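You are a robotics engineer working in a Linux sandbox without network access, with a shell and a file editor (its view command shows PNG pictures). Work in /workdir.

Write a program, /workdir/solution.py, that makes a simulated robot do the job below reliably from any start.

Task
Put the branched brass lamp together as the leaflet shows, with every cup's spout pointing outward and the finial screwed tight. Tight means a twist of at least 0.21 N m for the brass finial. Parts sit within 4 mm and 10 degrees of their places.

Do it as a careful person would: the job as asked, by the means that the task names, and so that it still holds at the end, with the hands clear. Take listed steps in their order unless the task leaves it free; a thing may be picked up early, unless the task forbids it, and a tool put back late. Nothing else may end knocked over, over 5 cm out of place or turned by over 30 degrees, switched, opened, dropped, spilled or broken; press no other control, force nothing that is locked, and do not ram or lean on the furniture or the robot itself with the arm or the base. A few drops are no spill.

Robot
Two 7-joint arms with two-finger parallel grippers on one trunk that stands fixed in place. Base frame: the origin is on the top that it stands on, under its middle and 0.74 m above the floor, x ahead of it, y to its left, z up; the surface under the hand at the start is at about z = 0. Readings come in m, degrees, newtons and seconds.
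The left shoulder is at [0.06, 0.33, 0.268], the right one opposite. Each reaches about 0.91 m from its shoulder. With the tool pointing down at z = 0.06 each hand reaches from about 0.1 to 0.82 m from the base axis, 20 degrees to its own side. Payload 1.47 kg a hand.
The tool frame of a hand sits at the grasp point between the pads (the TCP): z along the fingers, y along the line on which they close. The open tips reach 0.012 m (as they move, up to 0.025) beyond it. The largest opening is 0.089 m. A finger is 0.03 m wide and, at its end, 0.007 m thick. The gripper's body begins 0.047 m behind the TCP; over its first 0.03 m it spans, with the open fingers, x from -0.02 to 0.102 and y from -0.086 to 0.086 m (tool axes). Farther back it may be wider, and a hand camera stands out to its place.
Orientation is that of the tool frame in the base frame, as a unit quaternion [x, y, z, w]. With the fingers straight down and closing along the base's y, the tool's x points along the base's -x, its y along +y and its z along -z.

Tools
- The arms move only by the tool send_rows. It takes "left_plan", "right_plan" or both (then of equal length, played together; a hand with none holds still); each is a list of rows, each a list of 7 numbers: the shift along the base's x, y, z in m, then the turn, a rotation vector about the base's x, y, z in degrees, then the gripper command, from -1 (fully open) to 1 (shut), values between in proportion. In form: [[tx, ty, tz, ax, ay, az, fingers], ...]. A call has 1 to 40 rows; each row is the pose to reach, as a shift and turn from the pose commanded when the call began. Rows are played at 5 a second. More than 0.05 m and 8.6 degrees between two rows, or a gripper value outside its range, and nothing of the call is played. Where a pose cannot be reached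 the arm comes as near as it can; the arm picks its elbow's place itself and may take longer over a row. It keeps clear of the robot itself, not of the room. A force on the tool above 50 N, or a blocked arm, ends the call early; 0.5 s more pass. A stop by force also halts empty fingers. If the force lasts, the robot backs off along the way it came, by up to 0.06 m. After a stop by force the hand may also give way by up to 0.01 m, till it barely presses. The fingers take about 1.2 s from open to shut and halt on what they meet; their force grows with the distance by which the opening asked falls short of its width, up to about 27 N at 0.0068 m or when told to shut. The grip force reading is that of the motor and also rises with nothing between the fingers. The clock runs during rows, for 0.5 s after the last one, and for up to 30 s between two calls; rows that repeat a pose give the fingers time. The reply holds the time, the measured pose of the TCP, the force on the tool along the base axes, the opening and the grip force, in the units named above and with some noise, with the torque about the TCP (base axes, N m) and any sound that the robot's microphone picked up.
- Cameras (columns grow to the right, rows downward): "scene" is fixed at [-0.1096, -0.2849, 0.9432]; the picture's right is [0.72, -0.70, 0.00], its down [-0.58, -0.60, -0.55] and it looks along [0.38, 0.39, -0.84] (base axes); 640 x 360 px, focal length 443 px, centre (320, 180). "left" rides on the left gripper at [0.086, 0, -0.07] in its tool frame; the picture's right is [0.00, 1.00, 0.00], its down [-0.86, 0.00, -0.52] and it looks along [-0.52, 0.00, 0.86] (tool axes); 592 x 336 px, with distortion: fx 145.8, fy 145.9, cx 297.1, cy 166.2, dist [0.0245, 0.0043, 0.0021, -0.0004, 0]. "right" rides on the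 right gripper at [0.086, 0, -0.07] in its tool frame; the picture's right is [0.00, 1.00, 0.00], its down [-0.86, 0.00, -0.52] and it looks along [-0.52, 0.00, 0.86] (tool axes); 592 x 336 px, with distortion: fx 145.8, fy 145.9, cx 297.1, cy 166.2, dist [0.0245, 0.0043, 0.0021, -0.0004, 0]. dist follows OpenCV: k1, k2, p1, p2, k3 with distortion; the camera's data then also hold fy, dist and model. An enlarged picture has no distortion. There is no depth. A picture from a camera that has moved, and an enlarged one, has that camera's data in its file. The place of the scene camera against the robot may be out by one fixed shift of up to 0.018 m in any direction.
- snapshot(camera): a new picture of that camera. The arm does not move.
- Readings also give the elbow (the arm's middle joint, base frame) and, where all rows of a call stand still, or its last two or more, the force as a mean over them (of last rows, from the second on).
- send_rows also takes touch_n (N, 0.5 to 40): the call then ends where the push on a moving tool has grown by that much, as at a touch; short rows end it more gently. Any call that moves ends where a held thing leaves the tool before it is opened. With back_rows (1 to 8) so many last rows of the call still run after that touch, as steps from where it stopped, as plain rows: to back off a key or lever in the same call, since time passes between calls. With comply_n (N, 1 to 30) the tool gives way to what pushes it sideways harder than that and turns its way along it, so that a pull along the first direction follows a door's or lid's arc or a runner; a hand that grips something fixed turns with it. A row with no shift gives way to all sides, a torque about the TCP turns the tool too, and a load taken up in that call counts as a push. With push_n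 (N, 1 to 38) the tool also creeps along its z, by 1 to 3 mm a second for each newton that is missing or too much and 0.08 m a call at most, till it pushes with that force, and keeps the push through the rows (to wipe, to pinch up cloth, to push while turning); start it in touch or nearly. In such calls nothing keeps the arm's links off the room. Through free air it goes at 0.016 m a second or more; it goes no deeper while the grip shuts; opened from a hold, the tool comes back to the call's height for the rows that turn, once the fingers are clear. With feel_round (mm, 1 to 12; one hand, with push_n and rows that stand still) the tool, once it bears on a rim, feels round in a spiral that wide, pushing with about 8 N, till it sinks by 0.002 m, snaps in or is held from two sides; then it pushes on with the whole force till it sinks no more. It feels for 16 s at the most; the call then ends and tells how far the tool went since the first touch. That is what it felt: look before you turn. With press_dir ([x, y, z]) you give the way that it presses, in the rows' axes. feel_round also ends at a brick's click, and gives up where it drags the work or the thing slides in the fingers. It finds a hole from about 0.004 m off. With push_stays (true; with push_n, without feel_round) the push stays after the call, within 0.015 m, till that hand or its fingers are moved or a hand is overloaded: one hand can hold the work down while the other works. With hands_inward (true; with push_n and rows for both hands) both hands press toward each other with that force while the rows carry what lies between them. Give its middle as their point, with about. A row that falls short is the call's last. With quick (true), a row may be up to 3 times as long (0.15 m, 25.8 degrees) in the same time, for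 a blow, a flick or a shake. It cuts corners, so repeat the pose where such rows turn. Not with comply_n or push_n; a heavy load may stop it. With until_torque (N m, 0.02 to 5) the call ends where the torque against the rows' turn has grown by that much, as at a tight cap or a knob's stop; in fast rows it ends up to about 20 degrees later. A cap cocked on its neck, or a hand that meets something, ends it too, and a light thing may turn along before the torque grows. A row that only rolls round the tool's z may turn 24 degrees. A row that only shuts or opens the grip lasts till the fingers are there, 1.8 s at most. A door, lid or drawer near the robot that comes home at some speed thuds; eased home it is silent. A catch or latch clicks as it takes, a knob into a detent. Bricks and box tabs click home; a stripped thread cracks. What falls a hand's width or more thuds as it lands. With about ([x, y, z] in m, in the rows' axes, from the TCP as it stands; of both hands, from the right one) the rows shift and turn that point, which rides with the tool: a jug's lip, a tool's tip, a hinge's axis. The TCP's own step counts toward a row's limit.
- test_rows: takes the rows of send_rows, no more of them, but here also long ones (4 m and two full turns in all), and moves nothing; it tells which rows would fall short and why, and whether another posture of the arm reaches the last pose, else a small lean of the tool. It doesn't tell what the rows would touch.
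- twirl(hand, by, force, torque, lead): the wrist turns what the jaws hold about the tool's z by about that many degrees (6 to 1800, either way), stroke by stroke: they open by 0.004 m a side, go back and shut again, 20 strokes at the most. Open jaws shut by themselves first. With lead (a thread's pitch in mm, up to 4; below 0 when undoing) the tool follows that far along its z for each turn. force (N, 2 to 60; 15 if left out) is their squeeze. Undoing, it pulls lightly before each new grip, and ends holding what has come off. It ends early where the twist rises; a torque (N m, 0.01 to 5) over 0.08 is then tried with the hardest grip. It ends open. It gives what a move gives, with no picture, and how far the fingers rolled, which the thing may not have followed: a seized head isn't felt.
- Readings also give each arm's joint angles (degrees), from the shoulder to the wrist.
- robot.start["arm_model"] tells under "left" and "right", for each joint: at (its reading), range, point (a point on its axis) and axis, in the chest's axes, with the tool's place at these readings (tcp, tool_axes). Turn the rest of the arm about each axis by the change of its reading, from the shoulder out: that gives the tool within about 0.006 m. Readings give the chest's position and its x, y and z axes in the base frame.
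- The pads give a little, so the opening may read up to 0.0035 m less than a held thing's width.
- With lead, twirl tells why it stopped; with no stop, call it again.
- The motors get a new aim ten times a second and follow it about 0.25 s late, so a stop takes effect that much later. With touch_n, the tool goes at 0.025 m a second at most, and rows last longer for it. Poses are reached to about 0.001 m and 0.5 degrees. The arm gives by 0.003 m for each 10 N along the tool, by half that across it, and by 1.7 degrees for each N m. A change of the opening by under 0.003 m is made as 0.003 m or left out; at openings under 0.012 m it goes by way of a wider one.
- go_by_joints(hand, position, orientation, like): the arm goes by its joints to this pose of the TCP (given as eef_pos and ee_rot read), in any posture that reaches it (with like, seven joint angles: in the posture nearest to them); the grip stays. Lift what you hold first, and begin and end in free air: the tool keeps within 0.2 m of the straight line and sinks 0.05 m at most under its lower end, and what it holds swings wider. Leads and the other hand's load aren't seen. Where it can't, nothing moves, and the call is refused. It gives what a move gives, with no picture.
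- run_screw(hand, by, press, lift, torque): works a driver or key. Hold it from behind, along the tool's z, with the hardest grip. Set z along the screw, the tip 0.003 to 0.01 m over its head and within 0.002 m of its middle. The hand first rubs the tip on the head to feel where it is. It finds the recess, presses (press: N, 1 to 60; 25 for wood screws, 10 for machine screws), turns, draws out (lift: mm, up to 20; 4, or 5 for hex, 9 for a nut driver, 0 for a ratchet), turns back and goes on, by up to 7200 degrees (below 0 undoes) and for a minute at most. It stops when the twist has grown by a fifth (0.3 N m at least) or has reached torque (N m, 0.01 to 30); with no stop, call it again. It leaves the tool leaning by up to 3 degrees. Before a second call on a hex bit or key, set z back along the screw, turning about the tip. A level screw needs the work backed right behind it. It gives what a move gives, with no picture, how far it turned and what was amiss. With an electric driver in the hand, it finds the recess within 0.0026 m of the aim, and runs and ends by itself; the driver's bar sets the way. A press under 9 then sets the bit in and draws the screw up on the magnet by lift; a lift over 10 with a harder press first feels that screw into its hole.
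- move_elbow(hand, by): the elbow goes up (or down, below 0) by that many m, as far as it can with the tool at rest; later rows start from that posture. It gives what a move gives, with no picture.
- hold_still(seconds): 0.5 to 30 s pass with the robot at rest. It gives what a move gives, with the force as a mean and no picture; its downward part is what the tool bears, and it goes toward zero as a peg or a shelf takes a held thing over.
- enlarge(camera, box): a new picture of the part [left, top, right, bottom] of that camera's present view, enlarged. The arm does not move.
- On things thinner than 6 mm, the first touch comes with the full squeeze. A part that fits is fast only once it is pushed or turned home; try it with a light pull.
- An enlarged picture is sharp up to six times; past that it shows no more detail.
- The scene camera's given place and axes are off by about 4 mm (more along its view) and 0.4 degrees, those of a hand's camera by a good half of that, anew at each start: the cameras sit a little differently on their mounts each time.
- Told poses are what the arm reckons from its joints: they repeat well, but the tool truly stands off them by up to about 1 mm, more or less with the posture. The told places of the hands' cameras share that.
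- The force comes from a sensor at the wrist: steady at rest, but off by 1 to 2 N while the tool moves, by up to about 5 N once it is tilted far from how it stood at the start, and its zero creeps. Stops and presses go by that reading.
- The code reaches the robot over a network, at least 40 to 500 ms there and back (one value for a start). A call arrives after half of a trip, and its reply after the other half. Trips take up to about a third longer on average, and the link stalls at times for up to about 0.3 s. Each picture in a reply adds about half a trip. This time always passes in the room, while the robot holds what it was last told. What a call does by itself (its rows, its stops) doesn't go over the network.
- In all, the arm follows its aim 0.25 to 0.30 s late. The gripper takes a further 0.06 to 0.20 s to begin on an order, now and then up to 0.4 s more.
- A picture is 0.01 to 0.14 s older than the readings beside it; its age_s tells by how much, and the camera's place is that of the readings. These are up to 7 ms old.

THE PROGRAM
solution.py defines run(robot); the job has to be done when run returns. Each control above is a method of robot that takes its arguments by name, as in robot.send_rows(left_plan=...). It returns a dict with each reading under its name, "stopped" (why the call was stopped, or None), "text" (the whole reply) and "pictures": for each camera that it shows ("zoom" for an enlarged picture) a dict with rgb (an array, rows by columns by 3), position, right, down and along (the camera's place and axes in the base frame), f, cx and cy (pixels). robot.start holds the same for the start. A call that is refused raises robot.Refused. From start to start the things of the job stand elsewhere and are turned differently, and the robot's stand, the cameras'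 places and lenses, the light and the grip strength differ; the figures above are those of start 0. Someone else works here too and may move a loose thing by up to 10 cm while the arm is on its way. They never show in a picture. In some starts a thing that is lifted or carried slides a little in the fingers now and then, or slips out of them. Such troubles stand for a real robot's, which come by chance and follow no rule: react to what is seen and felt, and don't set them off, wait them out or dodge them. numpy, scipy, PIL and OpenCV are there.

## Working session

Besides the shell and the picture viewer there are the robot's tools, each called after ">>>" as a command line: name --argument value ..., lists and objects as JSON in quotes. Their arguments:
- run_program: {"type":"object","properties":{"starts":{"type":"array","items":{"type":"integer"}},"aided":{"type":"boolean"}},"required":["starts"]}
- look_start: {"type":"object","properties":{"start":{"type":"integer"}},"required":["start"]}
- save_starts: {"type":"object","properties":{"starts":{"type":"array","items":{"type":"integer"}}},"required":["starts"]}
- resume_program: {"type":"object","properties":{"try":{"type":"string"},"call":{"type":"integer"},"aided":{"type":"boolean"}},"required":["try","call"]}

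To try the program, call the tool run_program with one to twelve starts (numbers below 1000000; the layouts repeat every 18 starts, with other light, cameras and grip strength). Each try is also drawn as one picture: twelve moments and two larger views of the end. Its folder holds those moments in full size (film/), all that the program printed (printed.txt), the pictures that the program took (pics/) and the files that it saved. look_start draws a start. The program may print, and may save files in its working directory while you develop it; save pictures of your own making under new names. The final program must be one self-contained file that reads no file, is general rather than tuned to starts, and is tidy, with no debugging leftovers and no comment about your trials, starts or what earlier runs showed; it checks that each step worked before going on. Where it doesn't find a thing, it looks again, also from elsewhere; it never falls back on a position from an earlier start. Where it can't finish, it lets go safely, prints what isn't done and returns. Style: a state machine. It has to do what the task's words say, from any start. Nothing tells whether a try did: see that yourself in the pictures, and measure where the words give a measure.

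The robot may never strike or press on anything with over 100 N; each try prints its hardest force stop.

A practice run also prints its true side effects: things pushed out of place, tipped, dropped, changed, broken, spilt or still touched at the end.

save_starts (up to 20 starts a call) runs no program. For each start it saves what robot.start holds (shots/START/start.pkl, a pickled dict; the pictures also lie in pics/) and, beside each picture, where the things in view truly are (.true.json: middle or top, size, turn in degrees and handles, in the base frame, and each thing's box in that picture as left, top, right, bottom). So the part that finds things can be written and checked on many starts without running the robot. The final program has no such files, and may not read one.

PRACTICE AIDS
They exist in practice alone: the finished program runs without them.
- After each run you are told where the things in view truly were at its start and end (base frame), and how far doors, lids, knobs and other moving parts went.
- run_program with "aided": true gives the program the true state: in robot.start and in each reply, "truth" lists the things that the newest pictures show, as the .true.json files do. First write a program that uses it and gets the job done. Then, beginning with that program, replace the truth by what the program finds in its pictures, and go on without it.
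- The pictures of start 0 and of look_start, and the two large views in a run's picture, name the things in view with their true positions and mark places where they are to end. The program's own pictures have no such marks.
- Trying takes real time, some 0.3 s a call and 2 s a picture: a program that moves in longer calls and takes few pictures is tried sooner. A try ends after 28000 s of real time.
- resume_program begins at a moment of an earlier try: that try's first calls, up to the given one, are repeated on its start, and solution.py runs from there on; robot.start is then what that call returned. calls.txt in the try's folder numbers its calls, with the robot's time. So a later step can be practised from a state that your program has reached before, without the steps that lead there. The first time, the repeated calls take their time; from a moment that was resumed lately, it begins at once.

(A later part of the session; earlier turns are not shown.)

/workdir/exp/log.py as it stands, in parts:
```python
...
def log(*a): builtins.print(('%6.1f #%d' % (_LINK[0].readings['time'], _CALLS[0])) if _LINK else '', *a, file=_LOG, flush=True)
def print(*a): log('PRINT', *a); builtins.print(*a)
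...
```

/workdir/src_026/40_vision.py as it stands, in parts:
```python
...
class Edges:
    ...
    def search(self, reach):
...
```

```bash
cd /workdir && cat > t20.py <<'E'
import glob,re,collections,sys,numpy as np
for f in sorted(glob.glob('runs/02[56]*/log.txt')):
    kind=None; out=[]
    for l in open(f):
        m=re.search(r'STATE (plug|thread) (\w+) ([a-z ]+) \d+ cpu.*lean (\S+) az (\S+)',l)
        if m: kind=m.group(3); cur=[]; out.append((kind,m.group(2),float(m.group(4)),float(m.group(5)),cur))
        m=re.search(r' entry off \[([^\]]*)\].* short (\S+)',l)
        if m: cur.append([float(x) for x in m.group(1).split()])
    for kind,h,lean,az,cur in out:
        if len(cur)>1 and kind!='arm' or kind=='ring':
            a=np.radians(az); x,y=cur[-1][:2]
            print(f[5:16],kind,h,'lean',lean,'n',len(cur),'in hand frame %.1f %.1f'%(x*np.cos(a)+y*np.sin(a),-x*np.sin(a)+y*np.cos(a)))
E
python3 t20.py; grep -E '^ *[0-9]+\.[0-9] #' runs/026_start64/log.txt | awk '{split($2,a,"#"); if (a[2]>=490 && a[2]<=690) print}' | grep -vE 'call|find' | cut -c1-150 | head -62
```

```text
025_start45 ring left lean 30.0 n 6 in hand frame -1.4 -0.2
026_start54 cup left lean 23.0 n 2 in hand frame 0.9 0.9
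026_start54 ring left lean 30.0 n 5 in hand frame -1.1 0.6
026_start55 ring right lean 22.0 n 6 in hand frame -2.2 0.4
026_start57 ring right lean 30.0 n 1 in hand frame 0.3 -0.0
026_start58 thick stem left lean 40.0 n 3 in hand frame -1.2 1.0
026_start58 ring left lean 32.0 n 5 in hand frame -1.4 0.9
026_start58 bead right lean -1.0 n 5 in hand frame -1.7 0.6
026_start59 ring left lean 20.0 n 1 in hand frame -0.3 0.1
026_start60 ring left lean 30.0 n 5 in hand frame -0.8 0.3
026_start61 ring left lean 22.0 n 1 in hand frame -0.5 0.0
026_start62 ring left lean 30.0 n 1 in hand frame -0.2 0.0
026_start62 dish right lean 0.0 n 4 in hand frame -0.0 0.8
026_start63 ring left lean 30.0 n 1 in hand frame -0.9 0.1
026_start64 thick stem left lean 40.0 n 6 in hand frame -1.0 -0.5
026_start64 cup left lean 8.0 n 2 in hand frame -1.0 1.1
026_start64 ring left lean 30.0 n 6 in hand frame -1.6 -0.8
026_start65 ring left lean 30.0 n 1 in hand frame -0.1 -0.0
026_start66 ring left lean 30.0 n 5 in hand frame -0.7 1.0
 726.6 #493    fit arm [80] found 0.95 n 184 [517.6 421.2  17.4] moved [-0.4 -0.9 -1.2] [-0.1 -0.6  0.5]
 726.6 #493    fit tray [80] found 0.77 n 66 [299.2 405.5  13. ] moved [-2.4 -0.6  0.2] [-0.  -0.1 -0.5]
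 736.1 #498    regard arm 81 found 0.95 n 188 grip [ 1.9 -0.1 16.6] moved [ 1.8 -0.1  0.6] [ 0.5 -1.2  0.1] w 23.5
 736.1 #498 STATE carry left arm 9 cpu 0.2 
 743.0 #501 STATE plug left arm 9 cpu 0.1 price 2.1 lean 18 az 29 q [ 28. -55.  -3. 171.  13.  75.  51.]
 743.0 #505    fit foot [82] found 1.00 n 64 [245.4 138.  117.9] moved [ 1.  -0.6 -0.1] [-0.   0.1  0. ]
 747.1 #510    regard arm 83 found 0.97 n 189 grip [ 1.6 -0.1 17. ] moved [-0.3  0.   0.3] [-0.1  0.4 -0.2] w 23.5
 747.1 #510    fit hub [83] found 0.96 n 122 [245.2 138.   98.9] moved [ 0.3 -0.4  0.3] [-0.  -0.   0.3]
 750.8 #515    regard arm 84 found 0.95 n 189 grip [ 1.7 -0.1 17. ] moved [ 0.1  0.  -0. ] [0.1 0.  0.2] w 23.5
 750.8 #515    fit hub [83, 84] found 0.95 n 240 [245.2 138.2  99. ] moved [0.  0.2 0.1] [-0.1 -0.1  0.1]
 758.6 #519    entry off [-0.   0.3 -1.5] [-0.3  0.2  0.2] short 6.5 F [-0.1  1.  -1. ] M [-0.05  0.02  0.03]
 758.6 #523    regard arm 85 found 0.94 n 190 grip [ 1.9 -0.1 16.6] moved [ 0.2 -0.  -0.3] [-0.3  0.1  0.5] w 23.5
 768.2 #528    entry off [-0.2  0.4 -3.3] [-0.  -0.1  0. ] short 4.7 F [ 1.6 -1.  -0.8] M [-0.1   0.01  0.01]
 768.2 #532    regard arm 86 found 0.89 n 190 grip [ 1.7 -0.1 16.8] moved [-0.1 -0.   0.1] [-0.2  0.3 -0.1] w 23.5
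 777.5 #537    entry off [-1.3 -0.3 -1.5] [ 0.   0.1 -0.3] short 6.6 F [-0.4  0.5 -1.5] M [-0.06  0.02  0.01]
 777.5 #541    regard arm 87 found 0.93 n 190 grip [ 1.7 -0.1 16.7] moved [-0.1 -0.  -0. ] [-0.3  1.  -0. ] w 23.5
 785.2 #545    entry off [-0.5 -1.2  0. ] [ 0.   0.1 -0.2] short 8.1 F [-0.6  1.1 -1.1] M [-0.07  0.    0.02]
 785.2 #549    regard arm 88 found 0.94 n 190 grip [ 1.6 -0.1 16.7] moved [-0.1 -0.  -0. ] [-0.2  0.2 -0.1] w 23.5
 792.9 #553    entry off [ 0.9 -0.7  0.7] [-0.1  0.   0.1] short 8.7 F [ 0.1  0.6 -1.5] M [-0.08  0.06  0.01]
 792.9 #557    regard arm 89 found 0.94 n 190 grip [ 1.5 -0.2 16.7] moved [-0.1 -0.  -0. ] [-0.2  0.1  0.4] w 23.5
 800.6 #561    entry off [ 1.3  0.9 -0.6] [-0.1  0.2  0. ] short 7.4 F [-0.6  1.3 -1. ] M [-0.11  0.03  0.03]
 800.6 #563    regard arm 90 found 0.97 n 189 grip [ 1.2 -0.1 16.8] moved [-0.2  0.   0.1] [-0.1  0.1  0.4] w 23.5
 808.8 #568    entry off [ 0.9  1.3 -1.1] [-0.1 -0.1  0.1] short 6.8 F [ 0.5 -0.1 -1.8] M [-0.1   0.08 -0.01]
 808.8 #570    regard arm 91 found 0.93 n 190 grip [ 1.  -0.1 17. ] moved [-0.2  0.   0.2] [0.1 0.1 0.4] w 23.5
 815.7 #574    entry off [-2.3  2.3  0.6] [-0.   0.1  0.3] short 8.7 F [-0.3  0.5 -1.8] M [-0.09  0.03  0.02]
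 815.7 #576    regard arm 92 found 0.96 n 194 grip [ 1.  -0.1 16.9] moved [-0.  -0.  -0.1] [0.1 1.  0.7] w 23.5
 823.7 #581    entry off [-2.1  0.4  0.7] [-0.2  0.  -0.3] short 8.6 F [ 0.7  1.  -1.4] M [-0.11  0.06  0.06]
 823.7 #583    regard arm 93 found 0.95 n 193 grip [ 1.  -0.2 16.9] moved [ 0. -0. -0.] [0.  0.5 0.1] w 23.5
 830.5 #587    entry off [-2.3 -0.8  0.6] [0.  0.1 0.1] short 8.7 F [ 0.1  1.2 -0.6] M [-0.17  0.05  0.04]
 830.5 #589    regard arm 94 found 0.95 n 194 grip [ 0.9 -0.2 16.9] moved [-0.1 -0.   0. ] [0.2 1.6 1. ] w 23.5
 837.1 #593    entry off [-2.2 -2.7  0.8] [0.1 0.1 0. ] short 9.0 F [ 0.   0.9 -1.5] M [-0.13  0.05  0.05]
 837.1 #595    regard arm 95 found 0.94 n 192 grip [ 0.8 -0.2 17.1] moved [-0.1 -0.   0.2] [0.4 1.3 0.7] w 23.5
 843.8 #599    entry off [-0.7 -3.   1. ] [-0.1 -0.1 -0. ] short 8.8 F [ 0.1  0.8 -1.6] M [-0.12  0.07  0.03]
 843.8 #601    regard arm 96 found 0.95 n 194 grip [ 0.8 -0.1 17.2] moved [-0.   0.   0.1] [0.4 1.3 0.8] w 23.5
 850.3 #605    entry off [ 1.4 -3.3  1.2] [-0.   0.2  0.1] short 9.3 F [ 0.   1.1 -0.2] M [-0.21  0.03  0.04]
 850.3 #607    regard arm 97 found 0.96 n 190 grip [ 0.8 -0.2 17.2] moved [-0. -0.  0.] [0.3 0.7 0.4] w 23.5
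 857.0 #611    entry off [ 2.6 -2.6  0.8] [-0.2 -0.4  0. ] short 8.2 F [-0.2  0.9 -0.1] M [-0.21  0.    0.03]
 857.0 #612    regard arm 98 found 0.93 n 190 grip [ 0.7 -0.1 17.2] moved [-0.  0.  0.] [0.1 0.2 0.1] w 23.5
 863.0 #616    entry off [ 3.2 -1.3  1.3] [-0.2  0.  -0.2] short 9.2 F [0.3 0.8 0. ] M [-0.23  0.04  0.02]
 863.0 #617    regard arm 99 found 0.93 n 190 grip [ 0.6 -0.1 17.3] moved [-0.1 -0.   0. ] [0.  0.1 0. ] w 23.2
 869.2 #621    entry off [4.1 0.3 1. ] [-0.1 -0.4 -0.1] short 8.6 F [ 0.2  0.9 -1.5] M [-0.17  0.08  0.04]
 869.2 #622    regard arm 100 found 0.96 n 190 grip [ 0.7 -0.1 17.2] moved [ 0.  -0.  -0.1] [0.1 0.1 0.1] w 23.2
 875.2 #626    entry off [2.1 1.7 0.8] [ 0.1 -0.2 -0.3] short 8.8 F [ 0.   1.1 -0.7] M [-0.17  0.02  0.05]
 875.2 #627    regard arm 101 found 0.95 n 192 grip [ 0.7 -0.2 17.2] moved [-0.  -0.1  0.1] [0.7 2.  1.3] w 23.2
 881.5 #631    entry off [1.2 3.3 0.9] [-0.3 -0.2  0.2] short 8.4 F [-0.1  0.9 -1.6] M [-0.16  0.06  0.04]
 881.5 #632    regard arm 102 found 0.93 n 192 grip [ 0.5 -0.2 17.6] moved [-0.2 -0.   0.4] [0.7 1.9 0.9] w 23.2
 887.7 #636    entry off [-0.5  3.1  1.5] [-0.1 -0.1 -0. ] short 9.3 F [ 0.1  0.9 -0.9] M [-0.13  0.07  0.03]
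 887.7 #637    regard arm 103 found 0.93 n 193 grip [ 0.5 -0.2 17.5] moved [ 0.1  0.  -0.1] [0.3 0.3 0.3] w 23.2
 889.5 #638 PRINT plug: the arm does not go in
 889.5 #638 STATE recover left arm 9 cpu 2.1 
 894.8 #646    regard arm 104 found 0.96 n 193 grip [ 0.4 -0.1 17.9] moved [-0.2  0.1  0.4] [-0.1  0.1 -0. ] w 23.2
 894.8 #646 STATE carry left arm 9 cpu 0.2 
 894.8 #646 STATE set_down left arm 9 cpu 0.0 
 908.7 #656    regard arm 105 found 0.92 n 194 grip [ 0.9 -0.2 17.3] moved [ 0.5 -0.1 -0.6] [ 0.3 -0.5  0.2] w 23.2
 920.9 #662    fit arm [106] found 0.98 n 189 [517.  462.   17.9] moved [ 0.3  0.  -0.8] [-0.5 -0.3 -0.4]
 920.9 #662 STATE choose left arm 9 cpu 0.6 
 920.9 #662 STATE pick left arm 9 cpu 4.5 price 4.1 lean 18 az -103 q [-12.  11.  -8. 144. -44.  14. -82.] at [517.  462.   17.9] tilt 7 hold 0
 931.4 #666    fit arm [107] found 0.93 n 185 [518.  464.2  17.4] moved [ 1.   2.2 -0.5] [-0.2 -0.5 -0.4]
 931.4 #666    fit tray [107] found 0.90 n 20 [300.7 407.   13.1] moved [1.5 1.5 0.1] [ 0.  -0.   0.4]
 939.9 #671    regard arm 108 found 0.92 n 191 grip [ 2.  -0.  16.8] moved [ 1.3 -0.   1.1] [-0.6 -0.7 -0. ] w 23.5
 939.9 #671 STATE carry left arm 9 cpu 0.2 
 947.2 #674 STATE plug left arm 9 cpu 0.1 price 2.1 lean 19 az -121 q [ 65. -55.   3. 171. -13.  75. -50.]
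```

```bash
cd /workdir; ls; wc -l src/*.py; cat build.sh
```

```text
build.sh
dev.py
devu.py
ed.py
exp
log.txt
m0.png
m1.png
m2.png
mkres.py
mont.py
o1.txt
o2.txt
pics
runs
shots
solution.py
src
src_013
src_016
src_017
src_020
src_023
src_024
src_026
start0
t1.py
t10.py
t11.py
t12.py
t13.py
t14.py
t15.py
t16.py
t17.py
t18.py
t19.py
t2.py
t20.py
t21.py
t22.py
t23.py
t24.py
t25.py
t26.py
t27.py
t3.py
t4.py
t5.py
t6.py
t7.py
t8.py
t9.py
   94 src/10_geometry.py
   96 src/20_mesh.py
  180 src/30_parts.py
  215 src/40_vision.py
  195 src/45_finding.py
   56 src/50_kinematics.py
  237 src/60_hand.py
  219 src/65_space.py
  190 src/70_table.py
   83 src/75_arms.py
  457 src/80_job.py
 2022 total
#!/bin/bash
cd /workdir
if [ $# -eq 0 ]; then cat src/[0-9]*.py | grep -v 'TRACE(' > solution.py; else cat src/[0-9]*.py exp/state.py exp/log.py "$@" > solution.py; fi
python3 -c "import ast;ast.parse(open('solution.py').read())"
```

```bash
cd /workdir; cat src/80*.py
```

```text
# ---------------------------------------------------------------- the job

HOVER = 0.06
SEARCH = [0.0015 * ring * towards(way) for ring, step in [(0, 360), (1, 60), (2, 30)] for way in range(0, 360, step)]
TIGHT = 0.3
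PATIENCE = 40


class Job:
    """The state machine: each state is a method that returns the next state, or None at the end.

    prepare -> survey -> choose -> pick -> carry -> thread or plug -> let_go or screw -> choose ... -> survey
    A part that cannot be fitted as it is held goes by set_down, and one that offers no grip by push.
    Every Trouble leads to recover; when the patience is used up, the job ends with what is done.
    """

    def __init__(self, robot):
        self.arms = Arms(Link(robot))
        self.table = self.arms.table
        self.hand = self.arms.hands[0]
        self.thing = None
        self.stance = None
        self.tight = False
        self.inspected = False
        self.most_fitted = 0
        self.patience, self.troubles, self.surveys = PATIENCE, 0, 0

    @property
    def to_do(self):
        return lacking(LEAFLET_ORDER, self.table.lamp)

    def run(self, state):
        while state and self.patience > 0:
            TRACE('state', self, state)
            try:
                state = state()
            except Trouble as trouble:
                print(f'{state.__name__}: {trouble}')
                self.troubles += 1
                self.patience -= 2
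                state = self.recover
        self.finish()

    def take_on(self, thing):
        """Count a part as fitted; a lamp that has grown renews the patience."""
        self.table.lamp.append(thing)
        self.inspected = False
        if len(self.table.lamp) > self.most_fitted:
            self.most_fitted = len(self.table.lamp)
            self.patience, self.troubles, self.surveys = PATIENCE, 0, 0
            for hand in self.arms.hands:
                hand.failed = []

    # ------------------------------------------------------------ looking

    def prepare(self):
        """Lift both hands clear, take them to their sides and calibrate their cameras."""
        for hand in self.arms.hands:
            hand.glide(hand.pose.shifted(0.06 * UP))
            hand.glide(Pose([min(hand.pose.p[0], 0.5), hand.pose.p[1], 0.39], hand.pose.R))
        for hand in sorted(self.arms.hands, key=lambda hand: -hand.side * hand.pose.p[1]):
            for y, azimuth in [(0.55, 165), (0.45, 120), (0.5, 0)]:
                self.arms.travel(hand, Pose([0.36, y * hand.side, 0.4], facing(azimuth * hand.side)))
                if hand.calibrate():
                    break
        return self.survey

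    def survey(self):
        """Look over the whole table, make sure of what is known and find what is missing."""
        table = self.table
        zones = [self.arms.photograph(hand, self.surveys) for hand in (self.hand, self.arms.other(self.hand))]
        views = zones[0][0] + zones[1][0]
        self.surveys += 1
        self.patience -= 2
        if not table.of(LEAFLET):
            leaflet = find_leaflet([zone[0][-1] for zone in zones])
            table.things += [leaflet, Thing(WALL, leaflet.pose)]
        trays = [tray for zone in zones for tray in find_trays(*zone)]
        if len(trays) >= len(table.of(*TRAYS)):
            table.things = [thing for thing in table.things if thing.kind not in TRAYS] + trays
        for thing in table.loose(*LEAFLET_ORDER):
            if not table.refit(showing(views, thing), thing):
                table.forget(thing)
        if not table.follow_lamp(zones, views):
            print('survey: the foot of the lamp is not in sight')
            return self.survey
        table.check_lamp(views)
        known = table.of(LEAFLET, FOOT, *LEAFLET_ORDER)
        for thing in find_parts(zones, lacking(LEAFLET_ORDER, known + [self.hand.held] * bool(self.hand.held)), known):
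            table.things.append(thing)
            if thing.pose.tilt > 10:
                table.refit(showing(views, thing), thing)
        for thing in table.loose(*LEAFLET_ORDER):
            table.ground(thing)
        self.inspected = True
        return self.carry if self.hand.held else self.choose

    # ------------------------------------------------------------ taking a part

    def in_lamp(self, hand, thing):
        """Like upright and lying: the places that a part may be put at, and how far the hand may lean on it."""
        return self.table.places(thing.kind), thing.kind.lean

    def upright(self, hand, thing):
        return self.table.spots(self.arms.space(hand, thing), thing, turn(EY, 6.5 * (thing.kind is ARM))), 60

    def lying(self, hand, thing):
        space, roll = self.arms.space(hand, thing), 15 * round(heading(thing.pose.R[2]) / 15)
        rests = [turn(EY, -90) @ turn(UP, spin) for spin in ((0, -30, 30) if thing.kind is CUP else [-roll])]
        if thing.kind is ARM:
            rests = [turn(EY, -5.2) @ turn(EX, side) for side in (-90, 90)]
        return [place for R in rests
                for place in open_to_slanted_grip(space, thing.kind, self.table.spots(space, thing, R))], 180

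    def as_it_lies(self, hand, thing):
        return self.table.spots(self.arms.space(hand, thing), thing, thing.pose.R), 180

    def options(self, wanted):
        """What to take next and where to put it, best first; what is in the way of the wanted parts is moved."""
        wanted.sort(key=lambda thing: (thing is not self.thing) * np.linalg.norm(thing.middle - self.table.foot.middle))
        covered = [thing for thing in wanted if self.table.covered(thing)]
        aims = [self.in_lamp, self.upright, self.lying, self.as_it_lies]
        yield from [(thing, aim) for aim in aims for thing in wanted if thing not in covered]
        yield from [(thing, aim) for thing in self.table.neighbours(wanted) for aim in aims[1:]]
        yield from [(thing, aim) for aim in aims for thing in covered]

    def best_plan(self, thing, aim=None):
        """Settle on the hand and stance to take a thing for an aim, or without one to push it, if there are any."""
        bound = np.inf
        for hand in sorted(self.arms.hands, key=lambda hand: -hand.side * thing.middle[1]):
            extra = 0.3 * (hand is not self.hand) + 6 * max(-hand.side * thing.middle[1], 0)
            if extra < bound:
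                plan, target = (plan_picking, aim(hand, thing)) if aim else (plan_pushing, ())
                stance = plan(self.arms.space(hand), self.arms.space(hand, thing), thing, *target, bound - extra)
                if stance:
                    bound, choice = stance.price + extra, (hand, thing, stance)
        if bound < np.inf:
            self.hand, self.thing, self.stance = choice
        return bound < np.inf

    def choose(self):
        """Decide which part comes next, which hand takes it and how."""
        if not self.to_do:
            return self.reach_finial if not self.tight else self.survey if not self.inspected else None
        self.patience -= 1
        wanted = self.table.loose(self.to_do[0])
        if not wanted:
            print(f'choose: no {self.to_do[0].name} is in sight')
            return self.survey
        if any(self.best_plan(thing, aim) for thing, aim in self.options(wanted)):
            return self.pick
        if any(self.best_plan(thing) for thing in wanted):
            return self.push
        raise Trouble(f'no way was found to take the {self.to_do[0].name}')

    def pick(self):
        """Make sure of the part from close by, grip it and lift it."""
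        hand, thing, table = self.hand, self.thing, self.table
        kind, hold, lift = thing.kind, self.stance.hold, HOVER * way_up(self.stance.pose)
        grip = thing.pose.inv() * self.stance.pose
        hand.hold = hold
        hand.set_jaws(hold.width + JAW_ROOM)
        self.arms.send(hand, self.stance.pose.shifted(lift), self.stance.joints)
        view = hand.look(around(thing, 0.03))
        if not table.refit([view], thing):
            print(f'pick: the {kind.name} is not where it was')
            hand.failed.append(self.stance.pose)
            table.forget(thing)
            return self.survey
        for other in table.loose(*TRAYS, *LEAFLET_ORDER):
            if other is not thing and np.linalg.norm(other.middle - thing.middle) < other.kind.shape.radius + 0.07:
                table.refit([view], other, loosely=False)
        table.ground(thing)
        pose = thing.pose * grip
        price = self.arms.space(hand).crowding(pose, self.stance.joints, hold.width + JAW_ROOM, 0.0002)
        if price == np.inf or pose.degrees_to(self.stance.pose) > 10:
            return self.choose
        hand.glide(pose.shifted(0.75 * lift))
        if hand.feel(pose, 4) > 0.002:
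            raise Trouble(f'the hand met something on its way to the {kind.name}')
        hand.set_jaws(0)
        if abs(hand.width - hold.width + 0.001) > 0.003:
            raise Trouble(f'the fingers missed the {kind.name}')
        grasp = hand.pose.inv() * thing.pose
        hand.held, hand.grasp = thing, grasp.shifted(-grasp(hold.point)[1] * EY)
        table.forget(thing)
        hand.glide(hand.pose.shifted(lift), 0.012)
        hand.check_load(2)
        return self.carry

    def bring_over(self):
        stance = self.stance
        self.arms.send(self.hand, stance.pose.shifted(headroom(self.hand.held.kind, stance.place)), stance.joints)

    def carry(self):
        """Take the held part over the lamp, if it is the next one and can be fitted as it is held."""
        hand, kind = self.hand, self.hand.held.kind
        places = self.table.places(kind) if self.to_do[:1] == [kind] else []
        space = self.arms.space(hand)
        self.stance = plan_placing(space, kind, hand.hold, hand.grasp, places, kind.lean + 6, least=0.0004)
        if not self.stance:
            return self.set_down
        self.bring_over()
        return self.thread if kind.seat else self.plug

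    # ------------------------------------------------------------ fitting it

    def strayed(self):
        """Whether the held part has moved so far in the fingers that the way to put it down has to be planned anew."""
        planned, needed = self.stance.pose, self.hand.bringing(self.stance.place)
        strayed = np.linalg.norm(needed.p - planned.p) > 0.004 or needed.degrees_to(planned) > 6
        self.patience -= strayed
        return strayed

    def lose_lamp(self):
        print('the lamp is not where it was')
        self.hand.failed.append(self.stance.pose)
        return self.survey

    def thread(self):
        """Find the tip of the rod from two sides and lower the held part over it."""
        hand, kind, over = self.hand, self.hand.held.kind, self.hand.pose
        tip = Thing(ROD_TIP, self.table.foot.pose)
        views = []
        for side in (-1, 1):
            hand.glide(over.shifted(level(over.R @ [-0.03, 0.045 * side, 0])))
            views.append(hand.look(np.vstack([around(tip), around(Thing(kind, hand.load))]), 3))
            hand.regard(views[-1])
        if self.strayed():
            return self.carry
        if kind is FINIAL and np.linalg.norm(hand.grasp(np.outer([0, 0.03], UP))[:, :2], axis=1).max() > 0.0018:
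            return self.set_down
        result = self.table.measure(views, tip, spread([0.004, 0.004, 0.001], [0.1, 0.1, 0]), tries=100, slack=0)
        if result.found < 0.65:
            return self.lose_lamp()
        self.table.move_lamp(result.pose(ROD_TOP * UP))
        place = Pose(self.table.seats(kind)[0].p, turn(UP, hand.load.yaw))
        self.enter(place.shifted((ROD_TOP - kind.seat) * UP))
        if kind is FINIAL:
            self.thing.pose, hand.held = hand.load, None
            self.table.things.append(self.thing)
            self.take_on(self.thing)
            self.tight = False
            return self.screw
        self.seat(place)
        return self.let_go

    def plug(self):
        """Find the hole in the hub or the socket of the arm, and lower the held part into it."""
        hand, kind, table = self.hand, self.hand.held.kind, self.table
        place = self.stance.place
        support = min(table.fitted(HUB if kind is ARM else ARM), key=lambda part: np.linalg.norm(part.middle - place.p))
        seat = support.pose.inv() * place
        view = hand.look(around(table.foot, 0.03))
        result = table.measure([view], table.foot, spread([0.003, 0.003, 0.0005], [0.1, 0.1, 0]))
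        if result.found < 0.55:
            return self.lose_lamp()
        table.move_lamp(result.pose.p)
        views = []
        for height in (0.06, 0.028 if kind is ARM else 0.04):
            hand.glide(hand.bringing((support.pose * seat).shifted(height * UP)))
            views.append(hand.look(np.vstack([around(support), around(Thing(kind, hand.load))]), 3))
            hand.regard(views[-1])
            if self.strayed():
                return self.carry
            doubt = spread([0.0015, 0.0015, 0.001], [0.2, 0.2, 4] if kind is ARM else [2, 2, 3])
            result = table.measure(views, support, doubt)
            if result.found < 0.55:
                return self.lose_lamp()
            if kind is ARM:
                table.move_hub(result.pose)
            support.pose = result.pose
        place = support.pose * seat
        place = Pose(place.p, turn(UP, place.yaw))
        self.enter(place.shifted((0.015 if kind is ARM else 0.014) * UP))
        self.seat(place)
        return self.let_go

    def enter(self, mouth):
        """Lower the held part past the pose at which it meets its mate; if it catches, try spots round about.

        The touches are light, since a steady push would swivel the part in the fingers.
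        """
        hand, kind = self.hand, self.hand.held.kind
        depth, enough = {FINIAL: (0.006, 0.0015), ARM: (0.008, 0.0035)}.get(kind, (0.008, 0.0045))
        hand.glide(hand.bringing(mouth.shifted(0.012 * UP)))
        for shift in SEARCH:
            spot = mouth * Pose(shift)
            hand.glide(hand.bringing(spot.shifted(0.004 * UP)))
            short = hand.feel(hand.bringing(spot.shifted(-depth * UP)), 2.5, 0.002)
            TRACE('entry', self, mouth, short)
            if short > 0.002 and kind is not FINIAL:
                hand.check_load()
            if hand.load.p[2] < mouth.p[2] - enough:
                return
            hand.glide(hand.pose.shifted(0.004 * UP))
        raise Trouble(f'the {kind.name} does not go in')

    def seat(self, place):
        """Lower the held part until it is borne, which has to be at its place."""
        hand, kind = self.hand, self.hand.held.kind
        for height, newtons, step in [(0.006, 8, 0.005), (-0.0015, 3, 0.002), (0.001, 9, 0.002)]:
            above = hand.load.p[2] - place.p[2] - height
            if above > 0.0015:
                hand.feel(hand.pose.shifted(-above * UP), newtons, step)
        TRACE('seated', self, place, 0)
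        if kind is ARM or hand.load.p[2] > place.p[2] + 0.0025:
            hand.check_load()
        if hand.load.p[2] > place.p[2] + 0.0035:
            raise Trouble(f'the {kind.name} does not come to rest at its place')
        hand.held.pose = place

    def leave(self):
        """Release the held part and back away; returns whether it is then seen where it was left."""
        hand, thing = self.hand, self.hand.held
        hand.release()
        self.table.things.append(thing)
        hand.glide(hand.pose.shifted(HOVER * way_up(hand.pose)), 0.012)
        if self.table.refit([hand.look(around(thing), 3)], thing):
            return True
        print(f'the {thing.kind.name} is not where it was put')
        self.table.forget(thing)
        return False

    def let_go(self):
        """Release the fitted part and see that it sits right; if not, it will be gripped anew."""
        if not self.leave():
            return self.survey
        if self.table.sits_right(self.thing.kind, self.thing.pose):
            self.take_on(self.thing)
        else:
            print(f'let_go: the {self.thing.kind.name} sits askew')
        return self.choose

    def screw(self):
        """Turn the finial down its thread, until it is at its seat and a new grip turns it no further."""
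        hand, finial = self.hand, self.table.fitted(FINIAL)[0]
        self.patience -= 1
        firm, turned = hand.twirl(1080, TIGHT)
        finial.pose = Pose([*finial.pose.p[:2], hand.load.p[2]])
        if not self.table.refit([hand.look(around(finial), 3)], finial):
            raise Trouble('the finial is not seen on the rod')
        if firm and turned < 15 and finial.pose.p[2] < FINIAL.seat + 0.003:
            self.tight = True
            hand.glide(hand.pose.shifted(0.075 * UP), 0.012)
            return self.choose
        if firm and turned < 15:
            print('screw: the finial binds above its seat')
            hand.twirl(-360, 2 * TIGHT)
        elif abs(finial.pose.p[2] - hand.load.p[2]) > 0.003:
            hand.glide(hand.pose.shifted((finial.pose.p[2] - hand.load.p[2]) * UP))
        return self.screw

    def reach_finial(self):
        """Bring the open fingers round a finial that is on the rod but not yet tight."""
        hand, finial = self.hand, self.table.fitted(FINIAL)[0]
        hand.hold = FINIAL.holds[0]
        hand.grasp = Grip(hand.hold, 0, 1, 0, 0).pose.inv()
        hand.set_jaws(hand.hold.width + JAW_ROOM)
        self.arms.send(hand, hand.bringing(Pose(finial.pose.p + 0.07 * UP)))
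        if not self.table.refit([hand.look(around(finial), 3)], finial):
            raise Trouble('the finial is not seen on the rod')
        if hand.feel(hand.bringing(Pose(finial.pose.p)), 4) > 0.002:
            raise Trouble('the hand met something on its way to the finial')
        return self.screw

    # ------------------------------------------------------------ other ways out

    def push(self):
        """Push a part that offers no grip to where it has more room."""
        hand, start, end = self.hand, self.stance.pose, self.stance.place
        hand.hold = None
        hand.set_jaws(0)
        self.arms.send(hand, start.shifted(HOVER * way_up(start)), self.stance.joints)
        if hand.feel(start, 4) < 0.004:
            hand.feel(end, 5)
        hand.failed.append(start)
        hand.feel(Pose([*start.p[:2], hand.pose.p[2]], start.R), 5)
        self.get_clear()
        return self.survey

    def rests(self):
        """Lists of places for the held part, best first; the last ones are to topple from, as upright as can be."""
        hand, thing = self.hand, self.hand.held
        thing.pose, space = hand.load, self.arms.space(hand)
        yield from (aim(hand, thing)[0] for aim in (self.upright, self.lying))
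        tools = [turn(towards(way), lean) @ facing(0) for way in range(0, 360, 45) for lean in (20, 35, 50)]
        for R in sorted((tool @ hand.grasp.R for tool in [*tools, facing(0), hand.pose.R]), key=lambda R: -R[2, 2]):
            yield self.table.spots(space, thing, R)

    def plan_setting_down(self):
        hand, space = self.hand, self.arms.space(self.hand)
        for places in self.rests():
            stance = plan_placing(space, hand.held.kind, hand.hold, hand.grasp, places, 180)
            if stance:
                return stance
        raise Trouble(f'there is no free spot for the {hand.held.kind.name}')

    def set_down(self):
        """Put the held part on a free spot, from where it can be gripped anew."""
        hand = self.hand
        for _ in range(3):
            self.stance = self.plan_setting_down()
            self.bring_over()
            seen = hand.find_load()
            if not self.strayed():
                break
        else:
            raise Trouble(f'the {hand.held.kind.name} keeps moving in the fingers')
        if seen:
            hand.glide(hand.bringing(self.stance.place.shifted(0.01 * UP)))
        hand.feel(hand.bringing(self.stance.place.shifted(-0.004 * UP)), 1.5, 0.002)
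        hand.held.pose = hand.load
        return self.choose if self.leave() else self.survey

    def get_clear(self):
        """Let things settle, open the fingers unless they hold a part, and back away gently."""
        hand = self.hand
        hand.link('hold_still', seconds=1)
        if hand.empty:
            hand.held = None
        if not hand.held and hand.hold:
            hand.set_jaws(max(hand.width, hand.hold.width) + JAW_ROOM)
        if hand.pose.p[2] < 0.33:
            hand.feel(hand.pose.shifted(HOVER * way_up(hand.pose)), 10)

    def recover(self):
        """Get clear after a trouble and try again, each time going further back."""
        hand = self.hand
        if self.stance:
            hand.failed.append(self.stance.pose)
        self.get_clear()
        if not hand.held:
            return self.survey
        if not hand.find_load():
            return self.set_down
        return [self.set_down, self.carry, self.survey][self.troubles % 3]

    def finish(self):
        """Put down what is still held, take the hands clear and tell what is not done."""
        try:
            if self.patience <= 0:
                self.get_clear()
            if self.hand.held:
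                self.set_down()
            for hand in (self.hand, self.arms.other(self.hand)):
                self.arms.park(hand)
        except Trouble as trouble:
            print(f'finish: {trouble}')
        undone = [f'{self.to_do.count(kind)} x {kind.name} not fitted' for kind in dict.fromkeys(self.to_do)]
        undone += ['finial not screwed tight'] * (not self.tight)
        print('Not done: ' + ', '.join(undone) if undone else 'The lamp is put together and its finial is tight.')


def run(robot):
    job = Job(robot)
    job.run(job.prepare)
```

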